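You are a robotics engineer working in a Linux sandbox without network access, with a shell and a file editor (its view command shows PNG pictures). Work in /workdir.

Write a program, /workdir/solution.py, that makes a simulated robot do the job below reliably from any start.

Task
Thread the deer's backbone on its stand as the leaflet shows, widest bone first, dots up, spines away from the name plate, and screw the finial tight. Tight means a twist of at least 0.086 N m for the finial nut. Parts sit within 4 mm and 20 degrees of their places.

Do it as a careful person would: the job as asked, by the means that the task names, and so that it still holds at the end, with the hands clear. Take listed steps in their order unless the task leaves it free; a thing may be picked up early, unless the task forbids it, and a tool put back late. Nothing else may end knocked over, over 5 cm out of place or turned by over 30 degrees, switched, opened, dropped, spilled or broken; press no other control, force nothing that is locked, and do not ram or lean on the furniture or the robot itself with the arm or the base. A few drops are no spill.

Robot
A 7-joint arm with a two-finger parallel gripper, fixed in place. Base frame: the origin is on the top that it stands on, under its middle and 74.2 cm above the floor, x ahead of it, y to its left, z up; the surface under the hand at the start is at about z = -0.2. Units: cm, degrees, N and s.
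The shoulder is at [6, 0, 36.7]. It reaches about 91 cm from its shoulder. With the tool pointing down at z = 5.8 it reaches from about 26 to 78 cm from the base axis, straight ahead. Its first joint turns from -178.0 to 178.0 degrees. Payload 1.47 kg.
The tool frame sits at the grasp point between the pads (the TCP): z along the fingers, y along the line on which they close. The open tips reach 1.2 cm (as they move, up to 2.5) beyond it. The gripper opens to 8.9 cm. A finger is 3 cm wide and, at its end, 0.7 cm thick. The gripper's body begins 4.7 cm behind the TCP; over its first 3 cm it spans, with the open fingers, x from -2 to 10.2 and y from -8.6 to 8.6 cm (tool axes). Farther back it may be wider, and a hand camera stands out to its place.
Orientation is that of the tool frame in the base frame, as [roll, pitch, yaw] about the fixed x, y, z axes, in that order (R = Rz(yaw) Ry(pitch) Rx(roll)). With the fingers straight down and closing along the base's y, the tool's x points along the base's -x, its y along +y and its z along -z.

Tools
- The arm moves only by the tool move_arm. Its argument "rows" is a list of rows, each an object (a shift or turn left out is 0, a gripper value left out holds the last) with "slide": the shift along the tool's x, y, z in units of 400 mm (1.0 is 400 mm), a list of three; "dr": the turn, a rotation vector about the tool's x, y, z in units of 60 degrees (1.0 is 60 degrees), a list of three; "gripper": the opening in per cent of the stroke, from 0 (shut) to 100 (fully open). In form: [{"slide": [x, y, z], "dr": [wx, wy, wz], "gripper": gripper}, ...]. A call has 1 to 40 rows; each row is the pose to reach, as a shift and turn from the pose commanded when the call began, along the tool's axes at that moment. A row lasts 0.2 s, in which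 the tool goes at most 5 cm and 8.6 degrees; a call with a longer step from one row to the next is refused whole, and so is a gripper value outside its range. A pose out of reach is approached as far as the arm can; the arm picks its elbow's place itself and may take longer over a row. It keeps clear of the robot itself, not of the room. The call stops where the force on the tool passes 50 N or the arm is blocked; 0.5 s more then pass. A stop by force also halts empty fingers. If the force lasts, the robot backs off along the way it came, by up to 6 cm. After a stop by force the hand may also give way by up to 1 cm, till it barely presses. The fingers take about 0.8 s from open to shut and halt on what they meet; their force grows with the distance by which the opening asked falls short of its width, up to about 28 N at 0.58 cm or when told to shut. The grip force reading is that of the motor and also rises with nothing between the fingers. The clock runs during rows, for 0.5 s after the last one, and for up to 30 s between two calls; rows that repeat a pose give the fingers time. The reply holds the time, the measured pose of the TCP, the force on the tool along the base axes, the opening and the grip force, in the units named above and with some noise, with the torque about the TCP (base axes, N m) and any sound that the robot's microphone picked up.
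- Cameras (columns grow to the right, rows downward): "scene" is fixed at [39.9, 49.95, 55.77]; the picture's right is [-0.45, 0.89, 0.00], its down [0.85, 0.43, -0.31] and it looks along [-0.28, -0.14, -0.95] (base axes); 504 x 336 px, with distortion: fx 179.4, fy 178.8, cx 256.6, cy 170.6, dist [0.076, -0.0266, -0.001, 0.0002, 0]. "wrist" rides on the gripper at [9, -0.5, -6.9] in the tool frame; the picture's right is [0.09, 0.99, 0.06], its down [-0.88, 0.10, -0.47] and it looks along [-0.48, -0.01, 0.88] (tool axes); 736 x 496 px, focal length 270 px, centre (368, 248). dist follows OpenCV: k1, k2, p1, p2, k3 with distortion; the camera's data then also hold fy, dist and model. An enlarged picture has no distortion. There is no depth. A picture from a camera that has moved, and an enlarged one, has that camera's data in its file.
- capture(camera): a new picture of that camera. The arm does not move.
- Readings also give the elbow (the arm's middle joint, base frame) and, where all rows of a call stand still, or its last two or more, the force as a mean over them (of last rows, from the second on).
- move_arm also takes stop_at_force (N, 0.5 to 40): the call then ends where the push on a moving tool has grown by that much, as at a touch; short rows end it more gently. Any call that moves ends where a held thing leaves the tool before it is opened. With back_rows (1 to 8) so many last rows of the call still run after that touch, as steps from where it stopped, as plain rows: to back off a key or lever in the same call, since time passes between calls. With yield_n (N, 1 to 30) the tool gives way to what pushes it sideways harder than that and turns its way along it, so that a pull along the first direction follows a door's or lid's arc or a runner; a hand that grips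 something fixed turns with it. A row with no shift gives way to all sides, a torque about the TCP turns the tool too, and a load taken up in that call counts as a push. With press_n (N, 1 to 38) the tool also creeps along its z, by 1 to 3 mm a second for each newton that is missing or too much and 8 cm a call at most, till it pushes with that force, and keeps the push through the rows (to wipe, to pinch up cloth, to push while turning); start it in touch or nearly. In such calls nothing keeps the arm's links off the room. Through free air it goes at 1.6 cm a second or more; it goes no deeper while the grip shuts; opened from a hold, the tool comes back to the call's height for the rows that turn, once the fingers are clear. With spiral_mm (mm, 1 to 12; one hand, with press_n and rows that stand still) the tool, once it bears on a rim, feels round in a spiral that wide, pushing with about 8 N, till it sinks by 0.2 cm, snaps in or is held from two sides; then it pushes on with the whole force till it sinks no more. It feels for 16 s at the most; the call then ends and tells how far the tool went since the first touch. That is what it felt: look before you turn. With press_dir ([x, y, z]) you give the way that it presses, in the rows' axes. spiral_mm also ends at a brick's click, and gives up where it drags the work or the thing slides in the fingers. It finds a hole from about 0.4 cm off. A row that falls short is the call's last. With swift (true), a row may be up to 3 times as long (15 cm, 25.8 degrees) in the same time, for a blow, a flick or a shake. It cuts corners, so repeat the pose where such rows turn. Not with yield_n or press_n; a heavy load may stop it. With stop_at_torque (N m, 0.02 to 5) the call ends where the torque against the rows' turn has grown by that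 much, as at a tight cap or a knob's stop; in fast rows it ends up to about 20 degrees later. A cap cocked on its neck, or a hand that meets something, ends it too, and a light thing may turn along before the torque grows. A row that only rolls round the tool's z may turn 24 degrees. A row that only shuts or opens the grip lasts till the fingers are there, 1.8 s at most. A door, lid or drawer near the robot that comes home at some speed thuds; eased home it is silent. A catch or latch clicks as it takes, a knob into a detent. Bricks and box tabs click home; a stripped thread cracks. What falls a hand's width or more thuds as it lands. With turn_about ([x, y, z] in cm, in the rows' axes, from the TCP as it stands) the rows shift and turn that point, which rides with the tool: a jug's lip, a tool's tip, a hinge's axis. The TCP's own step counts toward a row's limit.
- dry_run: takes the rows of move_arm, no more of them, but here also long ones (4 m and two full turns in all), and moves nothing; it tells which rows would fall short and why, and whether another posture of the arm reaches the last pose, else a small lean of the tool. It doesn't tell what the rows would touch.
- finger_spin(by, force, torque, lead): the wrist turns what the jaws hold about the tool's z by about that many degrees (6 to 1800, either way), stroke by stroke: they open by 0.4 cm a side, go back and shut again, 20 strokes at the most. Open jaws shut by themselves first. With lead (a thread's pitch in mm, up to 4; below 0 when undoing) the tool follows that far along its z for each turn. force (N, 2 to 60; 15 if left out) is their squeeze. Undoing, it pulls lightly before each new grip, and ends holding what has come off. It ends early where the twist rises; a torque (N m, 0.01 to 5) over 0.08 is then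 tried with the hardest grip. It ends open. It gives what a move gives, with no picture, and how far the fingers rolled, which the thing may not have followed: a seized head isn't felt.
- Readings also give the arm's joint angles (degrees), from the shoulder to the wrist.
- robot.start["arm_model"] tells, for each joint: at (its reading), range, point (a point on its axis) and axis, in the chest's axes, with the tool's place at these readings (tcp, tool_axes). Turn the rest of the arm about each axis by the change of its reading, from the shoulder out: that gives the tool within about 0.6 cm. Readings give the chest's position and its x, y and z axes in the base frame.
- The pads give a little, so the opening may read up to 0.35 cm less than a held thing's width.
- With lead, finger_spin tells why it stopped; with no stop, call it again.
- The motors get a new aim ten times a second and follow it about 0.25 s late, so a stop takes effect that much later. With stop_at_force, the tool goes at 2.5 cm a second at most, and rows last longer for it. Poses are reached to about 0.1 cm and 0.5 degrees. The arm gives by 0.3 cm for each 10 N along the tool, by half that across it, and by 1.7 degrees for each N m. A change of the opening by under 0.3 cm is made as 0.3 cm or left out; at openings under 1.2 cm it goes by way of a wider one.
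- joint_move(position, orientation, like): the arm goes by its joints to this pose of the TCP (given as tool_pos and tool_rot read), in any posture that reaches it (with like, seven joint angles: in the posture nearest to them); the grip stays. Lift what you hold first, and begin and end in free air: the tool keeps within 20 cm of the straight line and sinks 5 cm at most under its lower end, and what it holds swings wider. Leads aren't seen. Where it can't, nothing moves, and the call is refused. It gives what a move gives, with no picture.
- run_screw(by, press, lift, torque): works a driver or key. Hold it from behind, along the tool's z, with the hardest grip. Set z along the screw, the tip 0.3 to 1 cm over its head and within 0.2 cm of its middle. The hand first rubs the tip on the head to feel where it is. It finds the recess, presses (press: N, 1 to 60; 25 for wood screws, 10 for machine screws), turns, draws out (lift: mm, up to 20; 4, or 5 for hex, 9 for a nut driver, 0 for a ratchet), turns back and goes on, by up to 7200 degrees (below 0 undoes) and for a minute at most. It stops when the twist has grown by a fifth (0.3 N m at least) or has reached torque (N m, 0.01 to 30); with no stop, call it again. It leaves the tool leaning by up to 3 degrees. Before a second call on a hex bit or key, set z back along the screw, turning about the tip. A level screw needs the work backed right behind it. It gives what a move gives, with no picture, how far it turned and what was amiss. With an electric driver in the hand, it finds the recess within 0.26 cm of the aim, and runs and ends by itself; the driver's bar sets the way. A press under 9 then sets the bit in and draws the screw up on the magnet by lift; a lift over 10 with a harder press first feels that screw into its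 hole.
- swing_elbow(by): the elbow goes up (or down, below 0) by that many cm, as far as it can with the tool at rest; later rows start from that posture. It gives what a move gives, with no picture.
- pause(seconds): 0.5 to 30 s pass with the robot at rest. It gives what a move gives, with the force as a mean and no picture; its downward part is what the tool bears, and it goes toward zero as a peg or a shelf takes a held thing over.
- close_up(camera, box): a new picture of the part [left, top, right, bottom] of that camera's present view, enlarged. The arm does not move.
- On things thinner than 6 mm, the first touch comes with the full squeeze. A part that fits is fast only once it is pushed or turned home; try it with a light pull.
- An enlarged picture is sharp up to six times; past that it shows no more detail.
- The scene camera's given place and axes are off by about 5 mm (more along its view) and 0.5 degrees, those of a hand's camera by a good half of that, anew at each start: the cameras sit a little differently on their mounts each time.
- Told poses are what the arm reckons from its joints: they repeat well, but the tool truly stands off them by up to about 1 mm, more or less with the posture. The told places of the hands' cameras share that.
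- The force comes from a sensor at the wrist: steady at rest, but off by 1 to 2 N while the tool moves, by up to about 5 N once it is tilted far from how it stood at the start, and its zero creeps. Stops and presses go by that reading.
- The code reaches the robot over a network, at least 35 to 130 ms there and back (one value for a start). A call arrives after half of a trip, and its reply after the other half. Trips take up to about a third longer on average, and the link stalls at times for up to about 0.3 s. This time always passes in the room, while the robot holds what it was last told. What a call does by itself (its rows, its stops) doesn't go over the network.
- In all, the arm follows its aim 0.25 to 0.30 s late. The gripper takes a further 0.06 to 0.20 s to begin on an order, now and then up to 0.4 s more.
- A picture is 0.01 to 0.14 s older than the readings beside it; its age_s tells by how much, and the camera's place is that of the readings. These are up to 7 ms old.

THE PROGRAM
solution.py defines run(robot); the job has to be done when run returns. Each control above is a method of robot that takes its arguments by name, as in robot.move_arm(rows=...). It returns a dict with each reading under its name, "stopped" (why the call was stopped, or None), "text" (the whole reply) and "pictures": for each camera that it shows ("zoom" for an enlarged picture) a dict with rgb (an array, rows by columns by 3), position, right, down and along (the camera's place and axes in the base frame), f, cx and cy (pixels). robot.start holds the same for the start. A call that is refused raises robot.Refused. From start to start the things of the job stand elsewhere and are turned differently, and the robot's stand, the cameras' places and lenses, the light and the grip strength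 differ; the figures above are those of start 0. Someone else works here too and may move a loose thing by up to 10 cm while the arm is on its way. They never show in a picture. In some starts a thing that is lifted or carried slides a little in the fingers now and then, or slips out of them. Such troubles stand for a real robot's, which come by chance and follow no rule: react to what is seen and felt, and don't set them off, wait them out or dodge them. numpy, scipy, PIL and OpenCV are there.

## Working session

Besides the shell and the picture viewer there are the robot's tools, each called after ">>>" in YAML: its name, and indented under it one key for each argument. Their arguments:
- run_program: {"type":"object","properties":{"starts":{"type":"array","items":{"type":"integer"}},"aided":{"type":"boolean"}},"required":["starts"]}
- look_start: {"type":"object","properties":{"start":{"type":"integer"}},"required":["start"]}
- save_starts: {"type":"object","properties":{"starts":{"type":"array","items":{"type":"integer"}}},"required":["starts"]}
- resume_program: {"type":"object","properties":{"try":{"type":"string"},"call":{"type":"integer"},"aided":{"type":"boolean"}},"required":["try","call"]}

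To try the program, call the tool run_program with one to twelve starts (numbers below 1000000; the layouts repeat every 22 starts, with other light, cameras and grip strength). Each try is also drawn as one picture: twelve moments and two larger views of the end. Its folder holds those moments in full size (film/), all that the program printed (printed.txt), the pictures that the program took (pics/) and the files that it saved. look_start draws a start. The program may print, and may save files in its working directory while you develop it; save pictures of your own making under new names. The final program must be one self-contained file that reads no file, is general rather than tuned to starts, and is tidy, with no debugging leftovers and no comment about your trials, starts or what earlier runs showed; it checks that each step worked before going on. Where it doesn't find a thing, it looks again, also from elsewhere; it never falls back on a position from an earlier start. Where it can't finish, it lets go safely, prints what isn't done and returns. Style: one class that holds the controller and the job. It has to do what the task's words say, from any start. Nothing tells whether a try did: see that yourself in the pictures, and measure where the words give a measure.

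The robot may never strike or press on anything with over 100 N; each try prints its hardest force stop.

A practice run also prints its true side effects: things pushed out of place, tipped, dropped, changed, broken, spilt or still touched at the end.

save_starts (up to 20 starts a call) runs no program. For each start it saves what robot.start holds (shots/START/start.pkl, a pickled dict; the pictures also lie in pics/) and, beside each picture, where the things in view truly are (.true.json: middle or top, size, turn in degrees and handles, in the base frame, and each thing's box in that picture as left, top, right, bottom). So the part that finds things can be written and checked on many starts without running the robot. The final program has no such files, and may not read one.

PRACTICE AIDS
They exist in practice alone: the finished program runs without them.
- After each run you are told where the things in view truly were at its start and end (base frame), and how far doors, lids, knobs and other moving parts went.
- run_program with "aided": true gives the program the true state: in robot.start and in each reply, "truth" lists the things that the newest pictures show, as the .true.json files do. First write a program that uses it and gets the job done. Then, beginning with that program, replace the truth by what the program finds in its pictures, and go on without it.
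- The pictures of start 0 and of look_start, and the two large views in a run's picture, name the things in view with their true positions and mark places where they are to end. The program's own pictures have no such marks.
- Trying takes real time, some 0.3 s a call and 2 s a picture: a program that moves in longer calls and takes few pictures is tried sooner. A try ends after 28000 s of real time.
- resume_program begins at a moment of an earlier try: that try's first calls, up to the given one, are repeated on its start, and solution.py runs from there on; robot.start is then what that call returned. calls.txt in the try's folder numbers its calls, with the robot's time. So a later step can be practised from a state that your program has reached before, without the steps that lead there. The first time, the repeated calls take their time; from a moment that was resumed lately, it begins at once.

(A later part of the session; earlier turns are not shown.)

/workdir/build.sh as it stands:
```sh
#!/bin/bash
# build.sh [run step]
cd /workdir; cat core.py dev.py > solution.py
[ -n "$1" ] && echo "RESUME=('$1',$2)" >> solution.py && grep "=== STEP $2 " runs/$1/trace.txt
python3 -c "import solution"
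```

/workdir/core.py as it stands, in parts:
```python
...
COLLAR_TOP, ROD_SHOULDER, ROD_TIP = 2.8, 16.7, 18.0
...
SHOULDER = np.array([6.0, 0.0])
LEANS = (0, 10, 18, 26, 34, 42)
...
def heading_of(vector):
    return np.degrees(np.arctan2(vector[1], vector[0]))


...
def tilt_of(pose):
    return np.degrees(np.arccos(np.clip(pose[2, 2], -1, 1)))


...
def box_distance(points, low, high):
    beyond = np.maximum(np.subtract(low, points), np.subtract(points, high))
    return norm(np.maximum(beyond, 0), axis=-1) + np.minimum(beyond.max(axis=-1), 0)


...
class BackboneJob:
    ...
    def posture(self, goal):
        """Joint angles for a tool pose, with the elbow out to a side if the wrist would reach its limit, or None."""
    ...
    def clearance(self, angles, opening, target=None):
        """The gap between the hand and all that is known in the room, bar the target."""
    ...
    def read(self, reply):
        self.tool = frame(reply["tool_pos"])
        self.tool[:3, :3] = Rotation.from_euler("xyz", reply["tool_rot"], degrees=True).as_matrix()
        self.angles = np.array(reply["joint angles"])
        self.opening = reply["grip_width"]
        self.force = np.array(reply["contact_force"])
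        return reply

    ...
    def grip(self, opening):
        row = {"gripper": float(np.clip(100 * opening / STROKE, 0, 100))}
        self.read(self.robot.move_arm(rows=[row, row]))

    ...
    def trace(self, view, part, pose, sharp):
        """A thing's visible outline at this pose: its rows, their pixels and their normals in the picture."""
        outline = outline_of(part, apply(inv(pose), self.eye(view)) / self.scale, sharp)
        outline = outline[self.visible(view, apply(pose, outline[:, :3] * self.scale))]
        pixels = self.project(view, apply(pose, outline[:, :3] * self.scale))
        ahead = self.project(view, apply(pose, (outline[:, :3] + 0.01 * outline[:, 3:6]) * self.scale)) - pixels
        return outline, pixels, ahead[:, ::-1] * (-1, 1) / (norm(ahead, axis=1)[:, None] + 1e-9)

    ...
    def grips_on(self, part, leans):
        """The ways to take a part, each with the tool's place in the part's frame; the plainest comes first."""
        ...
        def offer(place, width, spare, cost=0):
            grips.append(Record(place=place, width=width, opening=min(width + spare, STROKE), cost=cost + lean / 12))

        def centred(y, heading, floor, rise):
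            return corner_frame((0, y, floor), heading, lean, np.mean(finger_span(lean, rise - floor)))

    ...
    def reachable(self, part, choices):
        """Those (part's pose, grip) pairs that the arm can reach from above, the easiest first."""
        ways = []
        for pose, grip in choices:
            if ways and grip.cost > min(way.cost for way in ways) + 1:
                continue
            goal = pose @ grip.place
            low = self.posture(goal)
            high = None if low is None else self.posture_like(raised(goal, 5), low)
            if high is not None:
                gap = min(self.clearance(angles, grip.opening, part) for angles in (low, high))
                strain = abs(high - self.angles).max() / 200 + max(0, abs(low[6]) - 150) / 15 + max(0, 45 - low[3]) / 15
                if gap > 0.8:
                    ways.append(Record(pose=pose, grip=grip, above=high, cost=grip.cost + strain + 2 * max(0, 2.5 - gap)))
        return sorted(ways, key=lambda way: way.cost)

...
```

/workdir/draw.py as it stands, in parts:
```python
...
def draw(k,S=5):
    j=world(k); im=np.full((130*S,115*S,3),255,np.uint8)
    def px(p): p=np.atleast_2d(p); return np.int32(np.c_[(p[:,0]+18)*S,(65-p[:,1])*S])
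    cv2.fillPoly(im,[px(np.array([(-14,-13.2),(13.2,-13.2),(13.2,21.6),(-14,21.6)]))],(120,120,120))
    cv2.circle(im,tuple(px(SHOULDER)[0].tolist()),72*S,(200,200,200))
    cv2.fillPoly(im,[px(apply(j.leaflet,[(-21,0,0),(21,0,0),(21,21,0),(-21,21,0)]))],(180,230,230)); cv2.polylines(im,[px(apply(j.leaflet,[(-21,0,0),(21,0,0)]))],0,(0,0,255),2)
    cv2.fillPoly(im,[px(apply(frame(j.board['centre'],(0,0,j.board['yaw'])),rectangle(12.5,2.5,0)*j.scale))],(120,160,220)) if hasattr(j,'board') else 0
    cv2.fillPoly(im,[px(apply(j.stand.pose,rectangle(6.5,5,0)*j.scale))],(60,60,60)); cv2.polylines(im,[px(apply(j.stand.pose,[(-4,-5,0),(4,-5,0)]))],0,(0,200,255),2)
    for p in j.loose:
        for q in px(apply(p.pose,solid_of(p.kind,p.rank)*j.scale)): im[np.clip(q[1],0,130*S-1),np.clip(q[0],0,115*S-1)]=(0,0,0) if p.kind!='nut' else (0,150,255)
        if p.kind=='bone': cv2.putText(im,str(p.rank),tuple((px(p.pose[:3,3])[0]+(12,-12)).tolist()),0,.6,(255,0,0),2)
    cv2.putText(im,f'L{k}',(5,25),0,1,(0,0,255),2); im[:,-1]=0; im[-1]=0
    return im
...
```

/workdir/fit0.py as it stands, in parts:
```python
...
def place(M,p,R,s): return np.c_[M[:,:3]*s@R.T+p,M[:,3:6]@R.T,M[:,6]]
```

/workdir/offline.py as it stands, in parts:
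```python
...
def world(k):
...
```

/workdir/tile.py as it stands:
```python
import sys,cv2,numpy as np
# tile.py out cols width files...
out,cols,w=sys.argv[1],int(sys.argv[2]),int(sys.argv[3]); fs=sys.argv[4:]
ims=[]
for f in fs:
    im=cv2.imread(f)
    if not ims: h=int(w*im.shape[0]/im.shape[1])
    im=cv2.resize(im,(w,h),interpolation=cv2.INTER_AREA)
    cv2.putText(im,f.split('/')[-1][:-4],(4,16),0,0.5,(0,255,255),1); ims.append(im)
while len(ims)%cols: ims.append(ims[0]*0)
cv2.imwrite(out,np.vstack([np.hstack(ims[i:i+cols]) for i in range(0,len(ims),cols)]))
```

View /workdir/v/a.png

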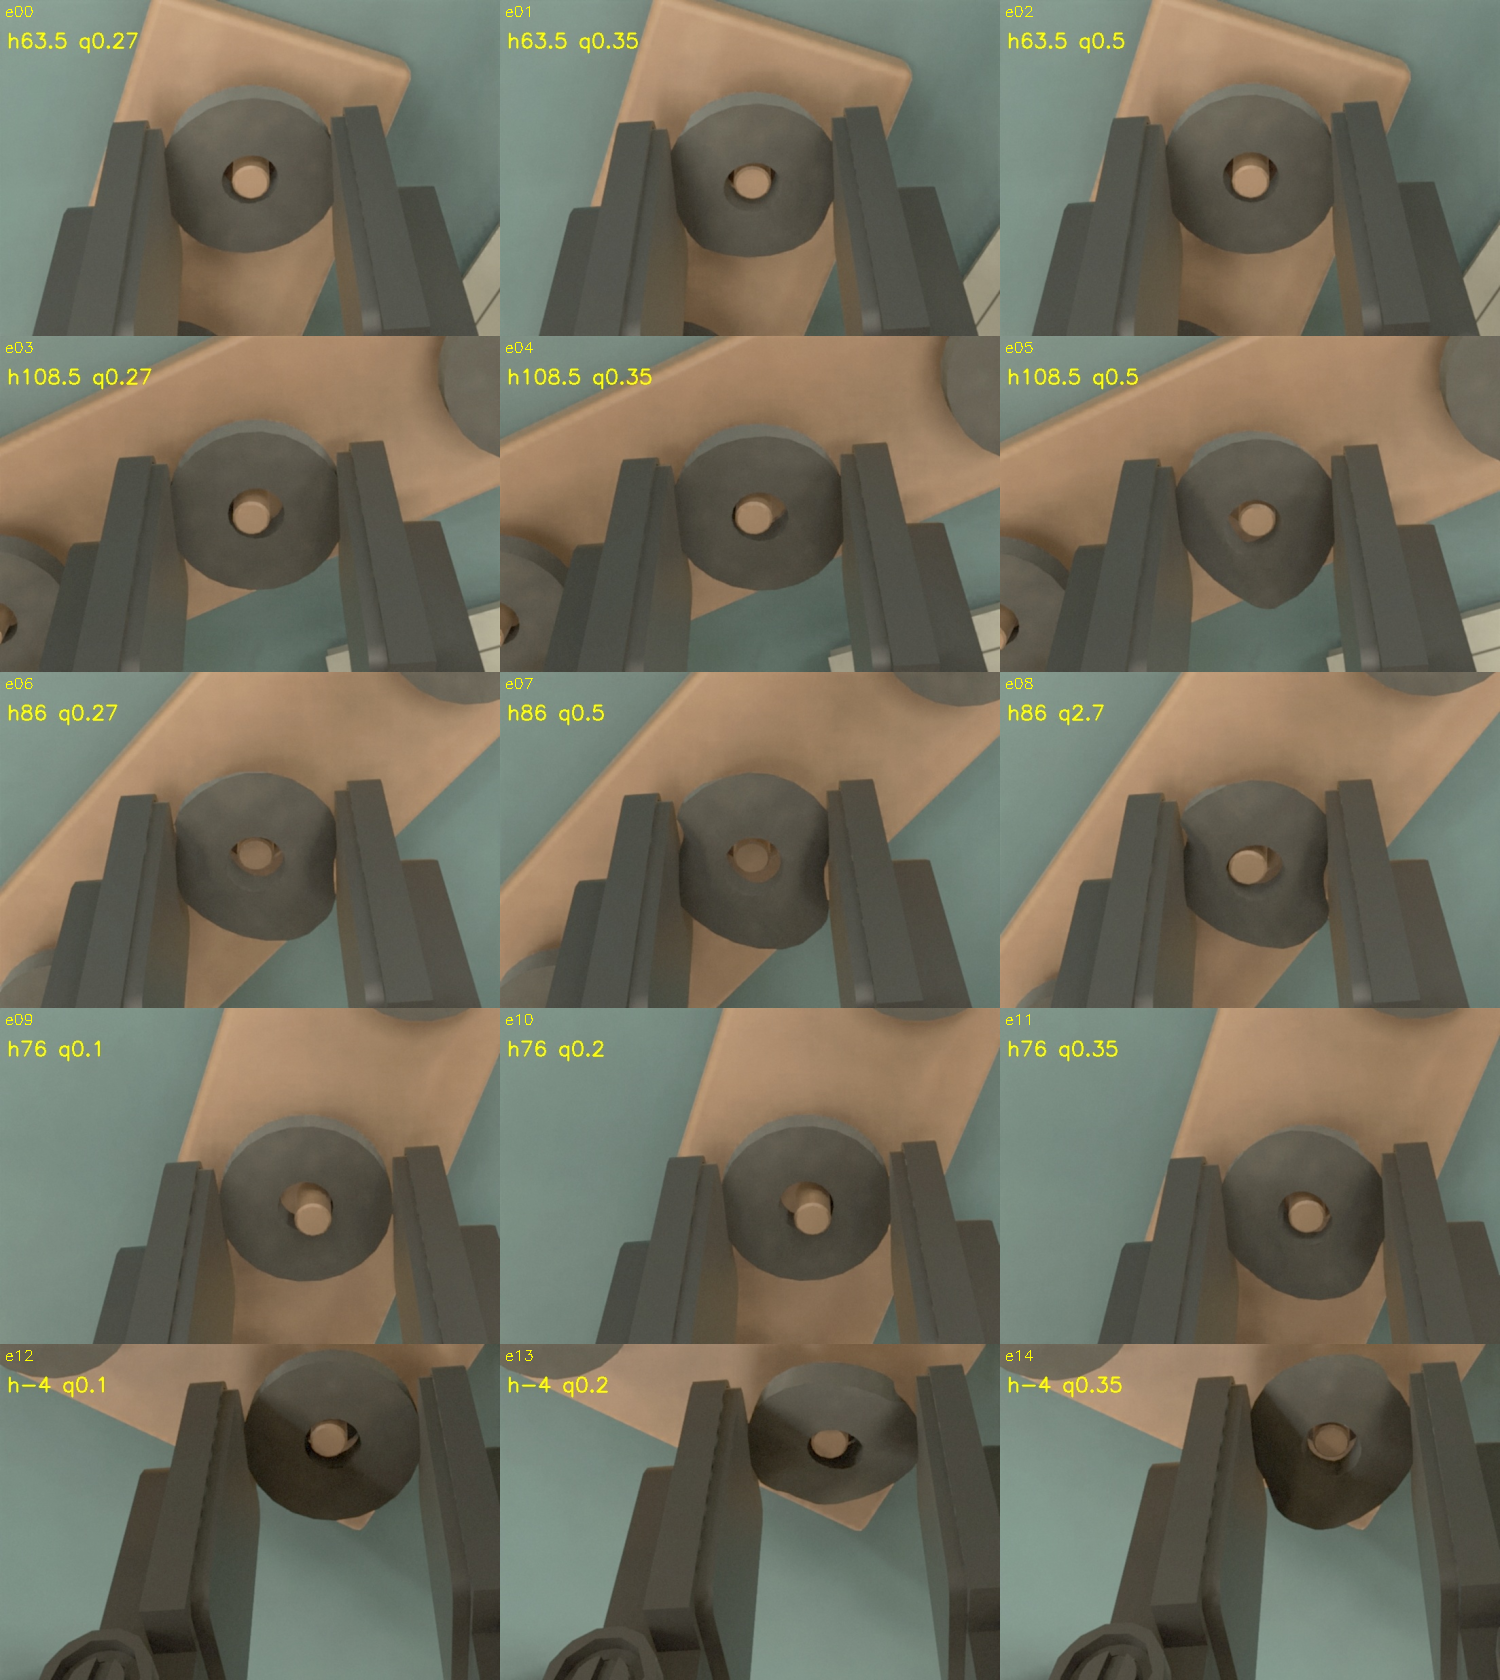

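```bash
cd /workdir && sed -i 's/^    cv2.fillPoly(im,\[px(apply(j.leaflet/    if j.leaflet is not None: cv2.fillPoly(im,[px(apply(j.leaflet/' draw.py && python3 draw.py 1 3 4 7 8 16; python3 -c "
from offline import *
for k in range(22):
    j=world(k); print(k,len(j.loose),getattr(j,'leaf',None))"; grep -m3 leaflet runs/010_start14/trace.txt | sed 's/.*leaflet//'
```

```text
0 12 {'name': 'backbone leaflet', 'centre': [62.2, 31.4, 13.3], 'size': [42.8, 19.6, 27.0], 'yaw': -102.0, 'tilt': 0, 'foot_top_z': [-0.2, 26.8], 'box': [370, 250, 704, 476]}
1 12 {'name': 'backbone leaflet', 'centre': [64.2, 10.6, 12.2], 'size': [41.0, 18.8, 25.9], 'yaw': -53.0, 'tilt': 0, 'foot_top_z': [-0.8, 25.1], 'box': [294, 155, 736, 496]}
2 12 None
3 12 {'name': 'backbone leaflet', 'centre': [49.2, -20.4, 13.2], 'size': [43.4, 19.9, 27.4], 'yaw': -55.0, 'tilt': 0, 'foot_top_z': [-0.5, 26.9], 'box': [327, 218, 736, 496]}
4 12 None
5 12 {'name': 'backbone leaflet', 'centre': [71.7, 16.1, 11.7], 'size': [39.2, 18.0, 24.7], 'yaw': -33.0, 'tilt': 0, 'foot_top_z': [-0.6, 24.1], 'box': [265, 200, 601, 496]}
6 12 {'name': 'backbone leaflet', 'centre': [55.3, 41.0, 13.3], 'size': [42.6, 19.5, 26.9], 'yaw': -90.0, 'tilt': 0, 'foot_top_z': [-0.1, 26.8], 'box': [349, 273, 736, 496]}
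7 12 {'name': 'backbone leaflet', 'centre': [54.9, 17.9, 13.8], 'size': [45.3, 20.8, 28.6], 'yaw': -46.0, 'tilt': 0, 'foot_top_z': [-0.5, 28.2], 'box': [242, 50, 736, 496]}
8 12 {'name': 'backbone leaflet', 'centre': [71.9, 14.3, 12.7], 'size': [42.9, 19.7, 27.1], 'yaw': -40.0, 'tilt': 0, 'foot_top_z': [-0.9, 26.2], 'box': [342, 161, 736, 479]}
9 12 {'name': 'backbone leaflet', 'centre': [61.7, 43.9, 12.9], 'size': [42.6, 19.5, 26.9], 'yaw': -98.0, 'tilt': 0, 'foot_top_z': [-0.5, 26.4], 'box': [233, 310, 508, 475]}
10 12 {'name': 'backbone leaflet', 'centre': [71.4, 14.0, 13.6], 'size': [43.6, 20.0, 27.5], 'yaw': -42.0, 'tilt': 0, 'foot_top_z': [-0.1, 27.4], 'box': [321, 181, 736, 496]}
11 12 {'name': 'backbone leaflet', 'centre': [60.1, 6.9, 13.0], 'size': [41.8, 19.2, 26.4], 'yaw': -48.0, 'tilt': 0, 'foot_top_z': [-0.2, 26.2], 'box': [218, 98, 577, 460]}
12 12 {'name': 'backbone leaflet', 'centre': [49.0, -17.7, 12.1], 'size': [39.2, 18.0, 24.8], 'yaw': -82.0, 'tilt': 0, 'foot_top_z': [-0.3, 24.5], 'box': [380, 283, 736, 496]}
13 12 {'name': 'backbone leaflet', 'centre': [60.1, 18.5, 12.7], 'size': [42.5, 19.5, 26.9], 'yaw': -40.0, 'tilt': 0, 'foot_top_z': [-0.8, 26.1], 'box': [336, 31, 736, 496]}
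14 12 {'name': 'backbone leaflet', 'centre': [57.5, -19.3, 12.3], 'size': [40.1, 18.4, 25.3], 'yaw': -147.0, 'tilt': 0, 'foot_top_z': [-0.4, 25.0], 'box': [332, 176, 524, 496]}
15 12 {'name': 'backbone leaflet', 'centre': [74.4, -4.8, 12.4], 'size': [42.2, 19.3, 26.6], 'yaw': -53.0, 'tilt': 0, 'foot_top_z': [-0.9, 25.7], 'box': [318, 219, 736, 496]}
16 12 {'name': 'backbone leaflet', 'centre': [63.0, -54.4, 13.3], 'size': [42.6, 19.5, 26.9], 'yaw': -179.0, 'tilt': 0, 'foot_top_z': [-0.2, 26.7], 'box': [0, 84, 262, 476]}
17 12 {'name': 'backbone leaflet', 'centre': [63.2, 30.6, 12.6], 'size': [40.4, 18.5, 25.5], 'yaw': -94.0, 'tilt': 0, 'foot_top_z': [-0.2, 25.3], 'box': [236, 242, 636, 496]}
18 12 None
19 12 {'name': 'backbone leaflet', 'centre': [59.3, 19.3, 11.9], 'size': [40.2, 18.4, 25.4], 'yaw': -39.0, 'tilt': 0, 'foot_top_z': [-0.8, 24.6], 'box': [300, 50, 736, 496]}
20 12 {'name': 'backbone leaflet', 'centre': [66.8, -3.9, 13.6], 'size': [44.5, 20.4, 28.1], 'yaw': -146.0, 'tilt': 0, 'foot_top_z': [-0.4, 27.7], 'box': [0, 162, 323, 496]}
21 12 None
 [ 53.  -12.   -0.5] yaw -147.0 tilt 0.0
 [ 53.  -12.   -0.5] yaw -147.0 tilt 0.0
```

View /workdir/v/a.png

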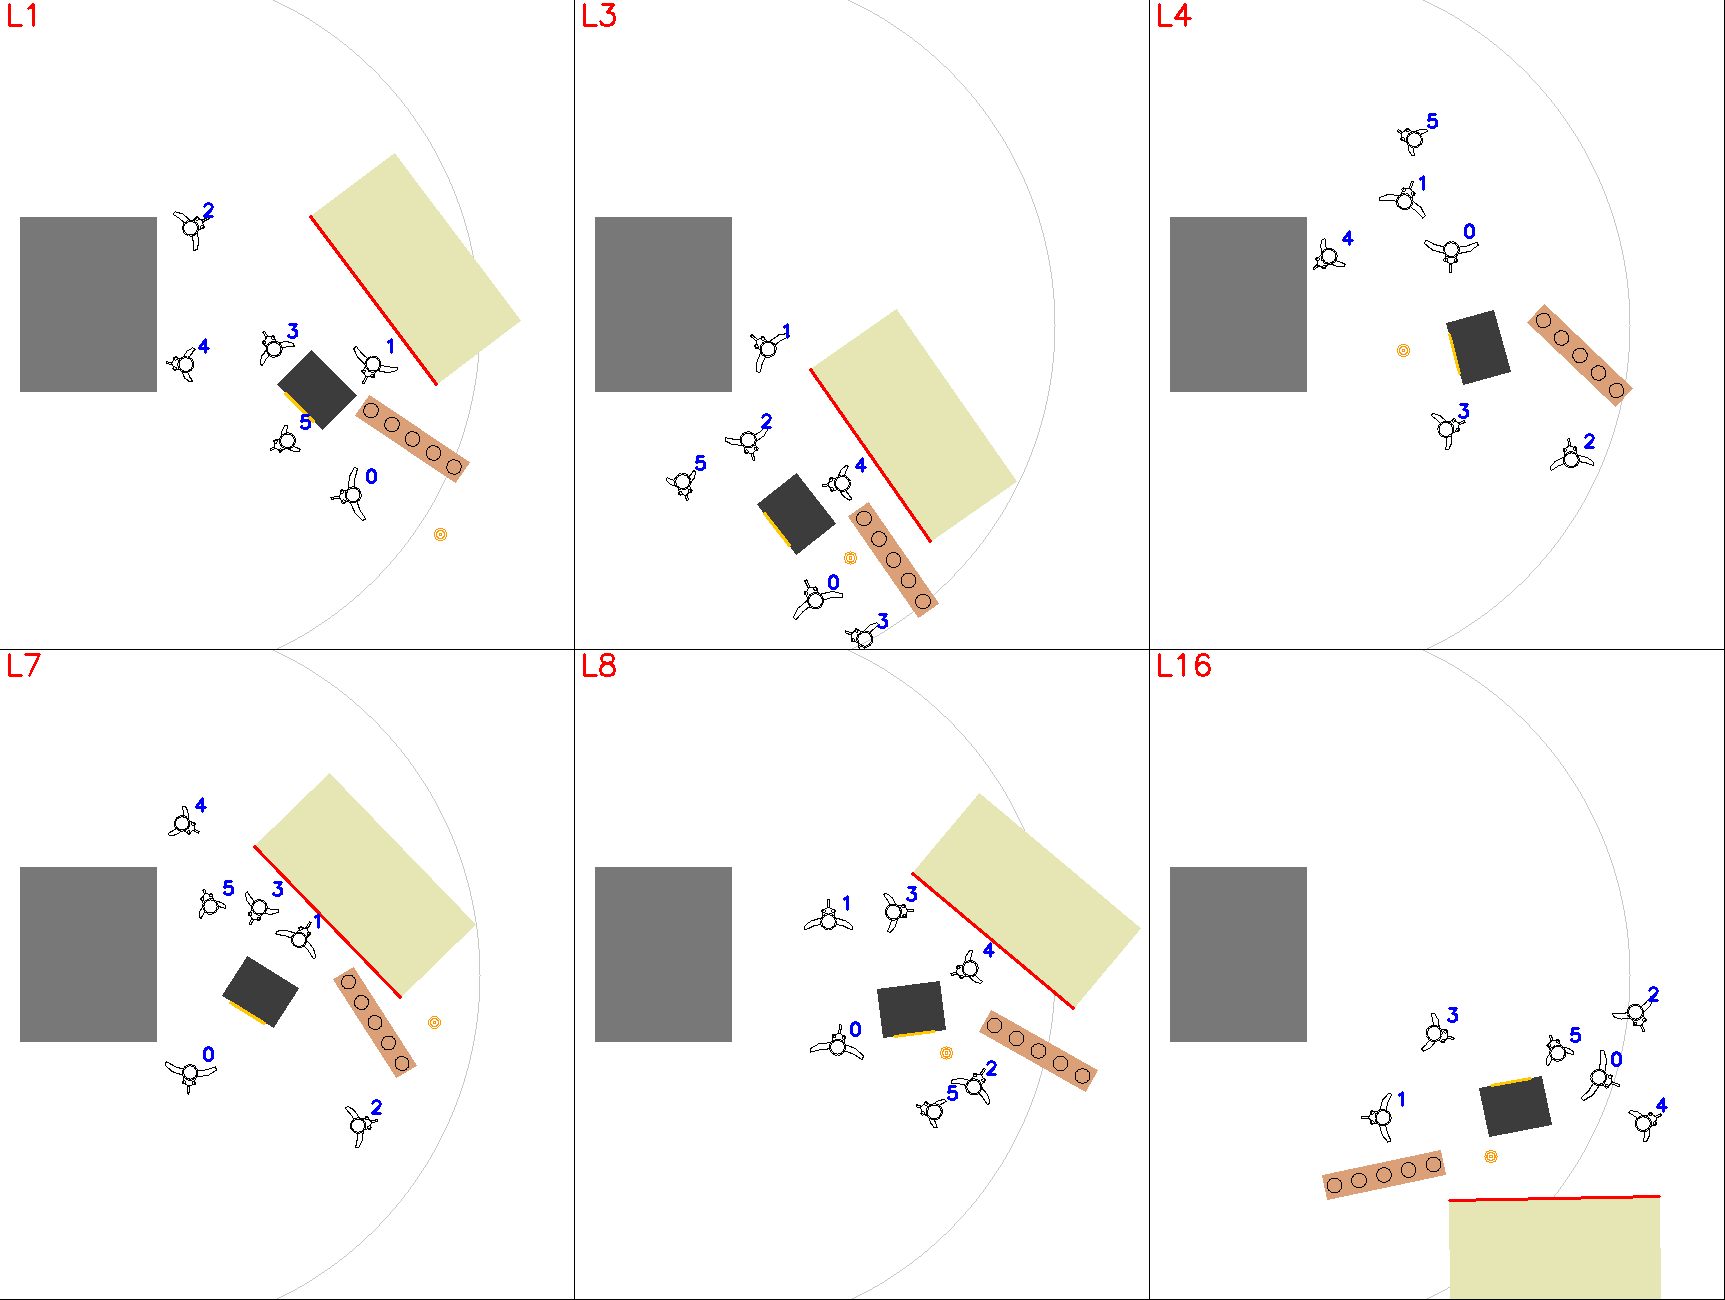

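```bash
cd /workdir && cat > ed.py <<'EOF'
class Ed:
    def __init__(s,f='core.py'): s.f=f; s.s=open(f).read()
    def __enter__(s): return s
    def __exit__(s,t,*a):
        if t is None: open(s.f,'w').write(s.s)
    def sub(s,old,new,cnt=1):
        assert old in s.s,old
        s.s=s.s.replace(old,new,cnt)
    def between(s,a,b,new):
        i=s.s.index(a); k=s.s.index(b,i); s.s=s.s[:i]+new+s.s[k:]
EOF
python3 - <<'EOF'
from ed import Ed
with Ed() as e:
    e.sub('''                for heading in (0, 180):
                    offer(centred((end''','''                for heading in (-90, 90):
                    offer(centred(2.215 * scale + 0.4 * (lean < 15), heading, 0.6, 1.3), 2.86 * scale, 1, 0.5)
                for heading in (52, 70, 90, 110, 128, -52, -70, -90, -110, -128) * (lean > 15):
                    offer(centred(0, heading, 1.33 * scale, 1.75 * scale), 3.3 * scale, 0.8, 3)
                for heading in (0, 180):
                    offer(centred((end''')
    e.sub('''            gaps.append(self.scale * box_distance(local, (-6.5, -5, -9), (6.5, 5, COLLAR_TOP)))
            gaps.append(self.scale * box_distance(local, (-5.5, -2, -9), (5.5, 4.7, COLLAR_TOP + self.stand.load)))
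''','''            top = COLLAR_TOP + self.stand.load
            for x, front, back, z in ((6.5, -5, 5, 2), (5.5, -1.8, 0.8, min(top, 9.5)), (4, -1.8, 0.8, top),
                                      (1.7, -2, 2.7, top), (0.3, 0, 4.7, top)):
                gaps.append(self.scale * box_distance(local, (-x, front, -9), (x, back, z)))
''')
EOF
cat > t1.py <<'EOF'
from offline import *
import time
for k in range(22):
    j=world(k); out=[]; t=time.time()
    for p in sorted(j.loose,key=lambda p:p.rank+(p.kind=='nut')*9+(p.kind=='bone')*.1):
        p.on_peg=p.kind=='disc'; j.stand.load={'bone':p.rank*2.4,'disc':11.5,'nut':13.9}[p.kind]
        j.loose=[q for q in j.loose if q is not p or p.kind=='disc']
        fit={"bone": j.grips_on(p, (0,))[:1], "nut": j.grips_on(p, (0,)), "disc": j.grips_on(p, (0,))}[p.kind]
        w=j.reachable(p,product([p.pose],fit))
        if w and w[0].cost<3: continue
        c=w and round(w[0].cost,1)
        g=j.grips_on(p,LEANS)[1:]; w=j.reachable(p,product([p.pose],g))
        out.append(f"{p.kind}{p.rank} r{norm(p.pose[:2,3]-SHOULDER):.0f} [{c or ''}] "+(f"L{180-tilt_of(w[0].grip.place):.0f} h{heading_of(w[0].grip.place[:2,0]):.0f} w{w[0].grip.width/j.scale:.1f} c{w[0].cost:.1f} g{j.clearance(j.posture(p.pose@w[0].grip.place),w[0].grip.opening,p):.1f}" if w else 'NONE'))
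    print(k,'%.0fs'%(time.time()-t),' | '.join(out))
EOF
python3 t1.py; ls keep/005_start23 keep/006_start23 | head -80
```

```text
0 1s bone1 r22 [] L26 h-90 w0.4 c3.9 g2.7 | bone2 r33 [] L0 h-90 w2.9 c3.9 g1.0 | bone3 r70 [] L10 h90 w2.9 c1.7 g5.6 | bone4 r79 [] L26 h180 w5.7 c4.1 g5.0
1 2s disc0 r73 [] L10 h23 w3.0 c1.7 g2.4 | bone1 r51 [] L0 h-90 w2.9 c2.1 g2.0 | bone2 r24 [] L0 h90 w0.4 c1.3 g4.9 | bone3 r31 [] L0 h90 w2.9 c1.0 g3.7 | bone4 r15 [] L26 h52 w3.3 c6.6 g2.1 | nut0 r77 [] L18 h-15 w2.5 c2.1 g5.1
2 1s bone2 r78 [] L18 h180 w6.0 c3.2 g5.1 | bone3 r46 [3.2] L0 h180 w5.9 c2.2 g2.9 | bone4 r82 [] L42 h180 w5.7 c6.2 g4.3
3 1s bone1 r15 [] L34 h90 w2.9 c6.9 g2.0 | bone4 r43 [] L18 h70 w3.3 c5.6 g2.4
4 1s bone4 r18 [] L18 h52 w3.3 c8.5 g2.1
5 2s disc0 r74 [] L10 h23 w3.0 c1.6 g2.4 | bone4 r20 [] L18 h90 w2.9 c3.3 g3.5 | nut0 r81 [] L34 h-30 w2.5 c3.3 g4.6
6 2s bone1 r74 [] L10 h180 w6.1 c2.4 g5.2 | bone3 r22 [] L10 h90 w0.4 c3.0 g2.6 | nut0 r17 [3.9] L26 h-150 w2.5 c3.4 g2.3
7 0s bone1 r36 [] L0 h-90 w2.9 c1.3 g2.3
8 1s disc0 r75 [] L10 h23 w3.0 c1.9 g2.4 | disc0 r80 [] L26 h22 w3.0 c2.9 g2.5 | bone4 r55 [] L0 h-90 w2.9 c1.1 g2.6
9 1s bone4 r80 [] L26 h0 w5.7 c4.2 g3.2 | bone5 r27 [] L0 h-90 w2.9 c1.0 g4.4
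10 2s disc0 r76 [] L18 h22 w3.0 c2.1 g2.5 | bone4 r15 [] L34 h0 w5.7 c6.0 g2.8 | nut0 r47 [3.4] L0 h-60 w2.5 c3.4 g0.9
11 2s bone0 r21 [3.5] L18 h90 w0.4 c3.0 g3.6 | bone2 r76 [] L10 h-90 w0.4 c1.7 g5.3 | nut0 r75 [] L10 h-45 w2.5 c1.5 g4.1
12 1s bone2 r14 [] L26 h-90 w0.4 c4.6 g2.7 | bone5 r15 [] L0 h90 w2.9 c3.1 g1.5
13 2s disc0 r72 [] L10 h23 w3.0 c1.8 g2.3 | disc0 r76 [] L18 h22 w3.0 c2.9 g2.0 | disc0 r79 [] L26 h22 w3.0 c2.8 g2.4 | bone2 r13 [] L34 h-90 w0.4 c5.8 g1.8
14 1s bone1 r23 [] L10 h-90 w0.4 c3.4 g2.9 | nut0 r32 [] L10 h0 w2.5 c4.9 g0.8
15 1s disc0 r73 [] L10 h23 w3.0 c1.7 g2.6 | bone1 r23 [] L10 h90 w2.9 c1.8 g4.0 | nut0 r34 [] L18 h-30 w2.5 c5.6 g0.8
16 1s bone0 r69 [] L0 h0 w6.3 c1.3 g3.7 | bone2 r73 [] L10 h180 w6.0 c2.8 g5.2 | bone4 r80 [] L26 h52 w3.3 c6.5 g3.8
17 0s bone1 r21 [3.3] L18 h90 w0.4 c3.1 g3.3
18 0s bone3 r46 [] L0 h90 w0.4 c1.3 g5.1 | bone4 r19 [] L0 h-90 w2.9 c3.9 g1.5
19 1s disc0 r74 [] L10 h23 w3.0 c1.9 g2.3 | disc0 r78 [] L18 h22 w3.0 c2.4 g2.5 | bone1 r20 [] L34 h90 w2.9 c5.5 g2.8 | bone4 r34 [] L0 h-90 w2.9 c3.0 g1.4
20 1s bone0 r74 [] L10 h0 w6.3 c2.5 g5.2 | bone1 r24 [4.3] L0 h90 w2.9 c1.4 g2.4 | bone5 r38 [5.9] L0 h90 w2.9 c4.2 g1.0
21 1s disc0 r75 [] L10 h23 w3.0 c1.8 g2.5 | bone1 r25 [4.4] L0 h90 w2.9 c2.1 g1.9
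keep/005_start23:
base2.png
calls.txt
disc0.png
disc1.png
film.png
g35.png
grip0.png
grip135.png
grip45.png
grip90.png
gripshut.png
log.pkl
low.png
nut0.png
nut1.png
pics
printed.txt
red0.png
red1.png
red2.png
red3.png
shut.png
solution.py
tip0.png
tip1.png
tip2.png
tipw0.png
tipw1.png
tipw2.png

keep/006_start23:
base0.png
base1.png
base2.png
base3.png
base4.png
base5.png
calls.txt
disc0.png
film.png
green.png
gripb.png
gripcb.png
gripcf.png
gripcs.png
gripf.png
grips.png
log.pkl
nut0.png
ped0.png
ped1.png
ped2.png
pics
printed.txt
purple.png
red0.png
red1.png
red2.png
red3.png
red4.png
red5.png
red6.png
solution.py
tip0.png
tip1.png
tip2.png
tip3.png
tip4.png
tip5.png
yellow.png
```

```bash
cd /workdir && python3 tile.py v/a.png 3 600 keep/006_start23/red[1-6].png keep/006_start23/nut0.png keep/005_start23/nut1.png keep/006_start23/tip1.png
```

```text
(no output)
```

View /workdir/v/a.png

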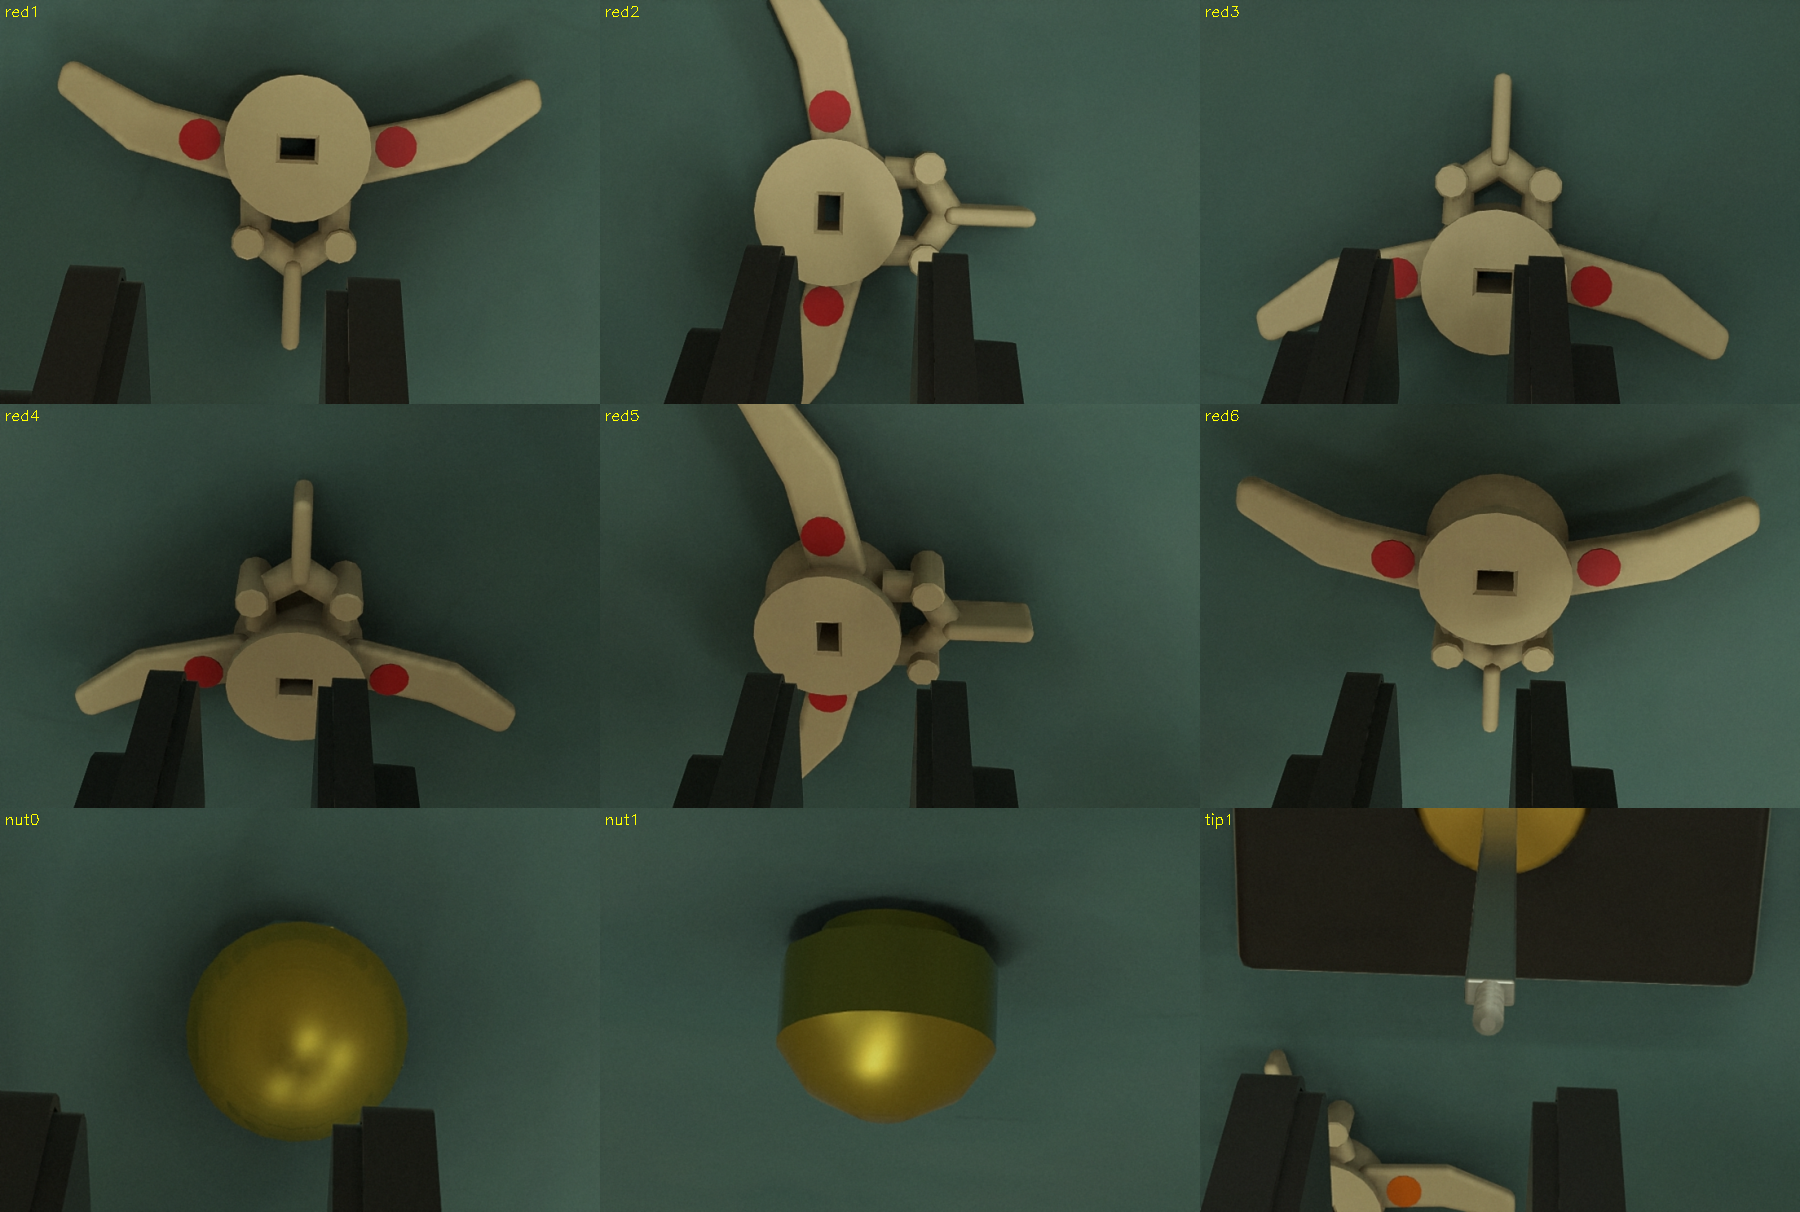

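```bash
cd /workdir && sed -i 's/                if gap > 0.8:/                if gap > 0.6:/' core.py && ./build.sh
```

```text
(no output)
```

>>> run_program:
  starts: [14]

```text
start 14: the program ran to its end; ended at 394 s after 312 calls; force stops 0; side effects: bb green is still touched; picture: runs/013_start14/film.png
truly, at the start (base frame, cm): red-dotted vertebra middle [73.4, 18.0, 0.5], turned 64.0 degrees; felt disc middle [36.9, -15.8, 1.4], turned -139.0 degrees; orange-dotted vertebra middle [16.9, -19.7, 0.5], turned -55.0 degrees; felt disc middle [33.3, -18.9, 1.4], turned -139.0 degrees; yellow-dotted vertebra middle [35.5, 14.5, 0.5], turned 89.0 degrees; felt disc middle [29.7, -22.1, 1.4], turned -139.0 degrees; green-dotted vertebra middle [60.6, 36.2, 0.5], turned 16.0 degrees; felt disc middle [26.0, -25.3, 1.4], turned -139.0 degrees; blue-dotted vertebra middle [49.1, 20.8, 0.5], turned -138.0 degrees; felt disc middle [22.4, -28.5, 1.4], turned -139.0 degrees; purple-dotted vertebra middle [61.1, 10.4, 0.5], turned 111.0 degrees; finial nut middle [37.3, -4.8, 0.6], turned 47.0 degrees; backbone stand middle [43.6, 3.1, 8.0], turned -143.0 degrees
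truly, at the end (base frame, cm): red-dotted vertebra middle [44.4, 2.0, 3.3], turned -143.0 degrees; orange-dotted vertebra middle [44.3, 2.1, 5.5], turned -143.0 degrees; felt disc middle [42.6, 5.5, 2.9], turned 167.0 degrees; yellow-dotted vertebra middle [44.3, 2.1, 7.3], turned -143.0 degrees; felt disc middle [43.5, 3.1, 15.9], turned -64.0 degrees; green-dotted vertebra middle [51.1, 4.0, 22.0], turned -143.0 degrees; felt disc middle [26.0, -25.3, 1.4], turned -139.0 degrees; blue-dotted vertebra middle [49.1, 20.8, 0.5], turned -138.0 degrees; felt disc middle [43.6, 3.1, 8.4], turned -16.0 degrees; purple-dotted vertebra middle [61.1, 10.4, 0.5], turned 111.0 degrees; finial nut middle [37.3, -4.8, 0.6], turned 47.0 degrees; backbone stand middle [43.6, 3.1, 8.0], turned -143.0 degrees; backbone leaflet middle [57.5, -19.3, 12.3], turned -147.0 degrees; disc board middle [29.7, -22.1, 0.8], turned -139.0 degrees
Stopped at bone 4: it would not go on the rod. Not done: bone 4, felt disc 4, bone 5, felt disc 5, bone 6, the finial.
real 467 s
```

```bash
cd /workdir && cat > tr.sh <<'EOF'
#!/bin/bash
# tr.sh run step [laststep] : condensed trace
r=$(ls -d /workdir/runs/$1_*); e=${3:-$2}
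sed -n "/=== STEP $2 /,/=== STEP $((e+1)) /p" $r/trace.txt | grep -v -e "^  match" -e "refine stand" -e "reachable" | sed -e "s/\['mean force.*//" -e "s/'stop_at_force'/sf/" -e "s/move_arm/mv/" -e "s/; the commanded pose.*//" -e 's/ tilt 0.0//' | cut -c1-170
EOF
chmod +x tr.sh; ./tr.sh 013 3 3; ./tr.sh 013 5 5 | grep -e held -e STOP -e "sf" -e seated -e "refine disc";  ./tr.sh 013 7 7 | grep -e held -e STOP -e "sf" -e seated -e "refine disc"; python3 tile.py v/a.png 4 460 $(ls runs/013_start14/o*_disc.jpg | awk -F'/o' '$2+0>43')
```

```text
=== STEP 3 after call 76
> add disc 0
> fetch disc 0
> pick disc0 [ 36.98 -15.78   1.19] yaw 40.0 [22]
   #77 t90.4 mv 2  [50.19, 1.86, 23.94] F [-0.1, 0.6, -0.2] Tz 0.0 w 3.67 0.0  
   #78 t92.0 joint_move   [36.92, -15.81, 8.39] F [-0.3, 0.4, -0.4] Tz -0.01 w 3.67 0.1 q [-27  12   0 154   0  14 -90]  
   #79 t93.1 pause  {'seconds': 0.5} [36.99, -15.78, 8.38] F [0.2, 0.2, -0.3] Tz 0.01 w 3.67 0.1  
  refine disc pic[44] q0.93 [ 36.89 -15.81   1.12] yaw 0.0 d [-0.02 -0.07 -0.05]
< inspect disc0 [ 36.91 -15.78   1.18] yaw 40.0 (1.0s)
> lift disc0 [ 36.91 -15.78   1.18] yaw 40.0 
   #81 t94.5 mv 3  [36.91, -15.79, 5.89] F [0.2, -0.1, -0.1] Tz 0.01 w 3.67 0.0  
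   #82 t96.7 mv 8 {sf: 5} [36.9, -15.76, 3.39] F [0.1, 0.4, 0.2] Tz 0.01 w 3.67 0.0  
   #83 t98.2 mv 2  [36.9, -15.76, 3.38] F [0.2, 0.1, 0.2] Tz 0.01 w 2.56 1.9  
   #84 t100.2 mv 7  [36.92, -15.76, 4.81] F [-0.1, 0.5, -0.2] Tz 0.0 w 2.56 2.1  
   #85 t101.6 mv 4  [36.88, -15.77, 8.36] F [-0.1, 0.0, 0.2] Tz 0.0 w 2.56 1.8  
  refine disc pic[45] q0.95 [ 36.86 -15.82   6.13] yaw 40.0 d [-0.05 -0.    0.01]
held True ([-0.045, 0.054, 2.195], 'axis', array([-0.12,  0.01]))
< lift True (8.3s)
< pick  (11.5s)
< fetch None (11.6s)
> thread 4.699999999999999
   #87 t103.3 joint_move   [50.17, 1.98, 23.91] F [0.0, 0.4, 0.2] Tz 0.0 w 2.56 2.1 q [   0    2    3  130    0   48 -124]  
< inspect stand0 [43.5   3.08 -0.41] yaw 37.1 (0.9s)
   #90 t105.2 mv 5  [42.89, -3.66, 23.9] F [-0.1, 0.5, -0.2] Tz 0.0 w 2.56 1.7  
  refine tip pic[47, 48] q0.80 [43.58  3.09 -0.31] yaw -142.9 d [-0.    0.    0.04]
< locate_rod True (6.4s)
  refine disc pic[49] q0.49 [43.42 -4.5  20.73] yaw 103.9 tilt 17.4 d [ 0.58 -1.04 -0.96]
held True ([-0.986, -0.092, 3.155], 'axis', array([17.13, -1.  ]))
   #93 t106.9 mv 4  [43.73, 3.22, 22.56] F [0.4, 0.3, -0.5] Tz 0.05 w 2.56 2.3  
   #94 t108.0 mv 2  [43.71, 3.18, 20.22] F [0.4, 0.3, -0.4] Tz 0.05 w 2.56 1.8  
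  refine disc pic[50] q1.00 [43.37  3.62 18.04] yaw 104.0 tilt 17.1 d [-0.39  0.53  1.14]
held True ([-0.115, 0.057, 2.224], 'axis', array([ 0.06, -0.1 ]))
   #96 t109.5 mv 4  [43.46, 3.13, 19.13] F [-0.2, 0.2, 0.0] Tz 0.01 w 2.56 2.3  
  refine disc pic[51] q0.41 [43.98  2.31 15.95] yaw 104.2 tilt 17.6 d [ 0.56 -0.97 -0.95]
held True ([-0.993, -0.061, 3.169], 'axis', array([17.5 ,  0.47]))
   #98 t111.1 mv 4  [43.62, 3.08, 20.24] F [0.5, 0.4, -0.9] Tz 0.06 w 2.56 1.3  
  refine disc pic[52] q1.00 [43.34  3.57 18.06] yaw 104.2 tilt 17.8 d [-0.36  0.52  1.15]
held True ([-0.135, 0.053, 2.243], 'axis', array([0.04, 0.11]))
   #100 t112.7 mv 4  [43.46, 3.16, 18.96] F [-0.3, 0.5, 0.2] Tz 0.01 w 2.56 1.7  
< lowest_height 11.399999999999999 (0.0s)
   #101 t117.1 mv 19 {sf: 4} [43.46, 3.14, 16.95] F [0.0, 0.3, 0.1] Tz 0.0 w 2.56 2.1  
   #102 t120.1 mv 12 {sf: 5} [43.4, 3.14, 12.55] F [0.2, 0.2, 0.0] Tz 0.0 w 2.56 1.7  
   #103 t121.5 mv 2  [43.4, 3.14, 12.55] F [0.3, -0.1, 0.2] Tz 0.01 w 3.96 0.1  
   #104 t123.8 mv 8  [43.41, 3.13, 21.96] F [0.2, 0.7, 0.0] Tz 0.0 w 3.96 0.1  
< thread True (29.0s)
   #105 t125.2 mv 4  [50.21, 1.72, 23.89] F [0.0, 0.8, 0.3] Tz 0.0 w 3.96 0.1  
  refine disc pic[53] q0.68 [43.51  3.04  3.95] yaw -142.9 d [ 0.02 -0.07 -0.12]
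< is_seated True (2.5s)
< add None (43.1s)
=== STEP 4 after call 106
  refine disc pic[64] q0.90 [ 33.26 -18.98   1.08] yaw 0.0 d [-0.09 -0.03 -0.1 ]
   #156 t204.6 mv 8 {sf: 5} [33.3, -18.9, 3.38] F [0.1, 0.0, 0.0] Tz 0.0 w 3.67 0.1  
  refine disc pic[65] q0.95 [ 33.3  -18.96   6.17] yaw 42.0 d [-0.05 -0.02  0.  ]
held True ([-0.061, 0.059, 2.19], 'axis', array([-0.27, -0.08]))
  refine disc pic[69] q0.94 [43.07 -3.85 21.56] yaw 104.5 tilt 0.3 d [ 0.17 -0.24 -0.11]
held True ([-0.238, 0.053, 2.302], 'axis', array([ 0.42, -0.54]))
  refine disc pic[70] q0.51 [43.97  2.35 15.97] yaw 104.4 tilt 17.7 d [ 0.53 -0.94 -0.89]
held True ([-1.08, -0.069, 3.191], 'axis', array([17.44, -3.77]))
  refine disc pic[71] q0.97 [43.38  3.67 18.02] yaw 103.9 tilt 17.9 d [-0.3   0.6   1.16]
held True ([-0.188, 0.06, 2.245], 'axis', array([ 0.2 , -0.55]))
  refine disc pic[72] q0.43 [44.09  2.09 15.64] yaw 104.5 tilt 20.2 d [ 0.69 -1.15 -1.14]
held True ([-1.295, -0.059, 3.382], 'axis', array([20.11,  0.9 ]))
   #175 t226.5 mv 19 {sf: 4} [43.55, 3.12, 18.23] F [0.5, 0.3, -0.7] Tz 0.06 w 2.52 0.6  
   #176 t230.5 mv 17 {sf: 5} [43.55, 3.13, 12.16] F [0.8, -0.1, -0.8] Tz 0.06 w 2.48 0.1  
  refine disc pic[73] q0.43 [43.61  3.55  7.52] yaw -142.8 d [0.11 0.35 1.31]
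  refine disc pic[74] q0.57 [43.08  3.18  7.84] yaw -142.8 d [-0.34  0.04  1.63]
< is_seated False (4.1s)
  refine disc pic[83] q0.91 [ 22.33 -28.48   1.11] yaw 0.0 d [-0.01 -0.07 -0.07]
   #217 t289.4 mv 8 {sf: 5} [22.36, -28.42, 3.38] F [0.0, -0.3, 0.3] Tz 0.0 w 3.67 0.0  
  refine disc pic[84] q0.97 [ 22.3  -28.5    6.14] yaw 42.0 d [-0.06 -0.04 -0.01]
held True ([-0.082, 0.056, 2.21], 'axis', array([-0.22, -0.07]))
  refine disc pic[88] q0.95 [43.17 -3.9  21.64] yaw 104.9 tilt 0.2 d [ 0.18 -0.26 -0.08]
held True ([-0.282, 0.052, 2.293], 'axis', array([ 0.39, -0.51]))
  refine disc pic[89] q0.45 [43.94  2.33 16.01] yaw 104.1 tilt 18.0 d [ 0.54 -0.96 -0.92]
held True ([-1.141, -0.073, 3.205], 'axis', array([18.1 , -1.14]))
  refine disc pic[90] q0.42 [43.51  3.44 17.56] yaw 104.6 tilt 5.0 d [-0.29  0.35  0.63]
held True ([-0.609, 0.056, 2.717], 'axis', array([13.76, -2.99]))
  refine disc pic[91] q0.38 [43.55  3.02 16.88] yaw 104.7 tilt 2.8 d [-0.13 -0.   -0.04]
held False None
  refine disc pic[92] q0.94 [ 29.62 -22.15   1.1 ] yaw 0.0 d [-0.01 -0.07 -0.08]
   #242 t315.9 mv 8 {sf: 5} [29.66, -22.09, 3.39] F [0.1, 0.1, 0.0] Tz 0.0 w 3.67 0.1  
  refine disc pic[93] q0.98 [ 29.65 -22.15   6.1 ] yaw 42.0 tilt 0.4 d [-0.05 -0.04 -0.01]
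held True ([-0.097, 0.057, 2.228], 'axis', array([ 0.39, -0.53]))
  refine disc pic[97] q0.90 [43.17 -3.81 21.63] yaw 104.7 tilt 1.3 d [ 0.15 -0.21 -0.06]
held True ([-0.237, 0.058, 2.288], 'axis', array([ 0.52, -1.13]))
  refine disc pic[98] q0.52 [43.79  2.59 16.31] yaw 104.2 tilt 14.1 d [ 0.33 -0.66 -0.59]
held True ([-0.735, -0.051, 2.875], 'axis', array([14.36, -1.47]))
  refine disc pic[99] q1.00 [43.5   3.44 17.63] yaw 104.1 tilt 14.3 d [-0.24  0.4   0.76]
held True ([-0.188, 0.064, 2.235], 'axis', array([ 0.46, -0.88]))
  refine disc pic[100] q0.50 [43.91  2.35 15.97] yaw 104.5 tilt 17.3 d [ 0.52 -0.93 -0.88]
held True ([-1.014, -0.049, 3.111], 'axis', array([17.22, -3.1 ]))
   #261 t337.9 mv 19 {sf: 4} [43.74, 3.23, 17.93] F [0.0, 0.1, -0.3] Tz 0.03 w 2.48 0.3  
   #262 t341.7 mv 16 {sf: 5} [43.86, 3.28, 12.28] F [1.9, -0.1, 1.7] Tz 0.03 w 2.48 0.1  
  refine disc pic[101] q0.78 [43.59  3.01  7.97] yaw -142.8 d [-0.03 -0.12 -0.52]
< is_seated True (2.0s)
```

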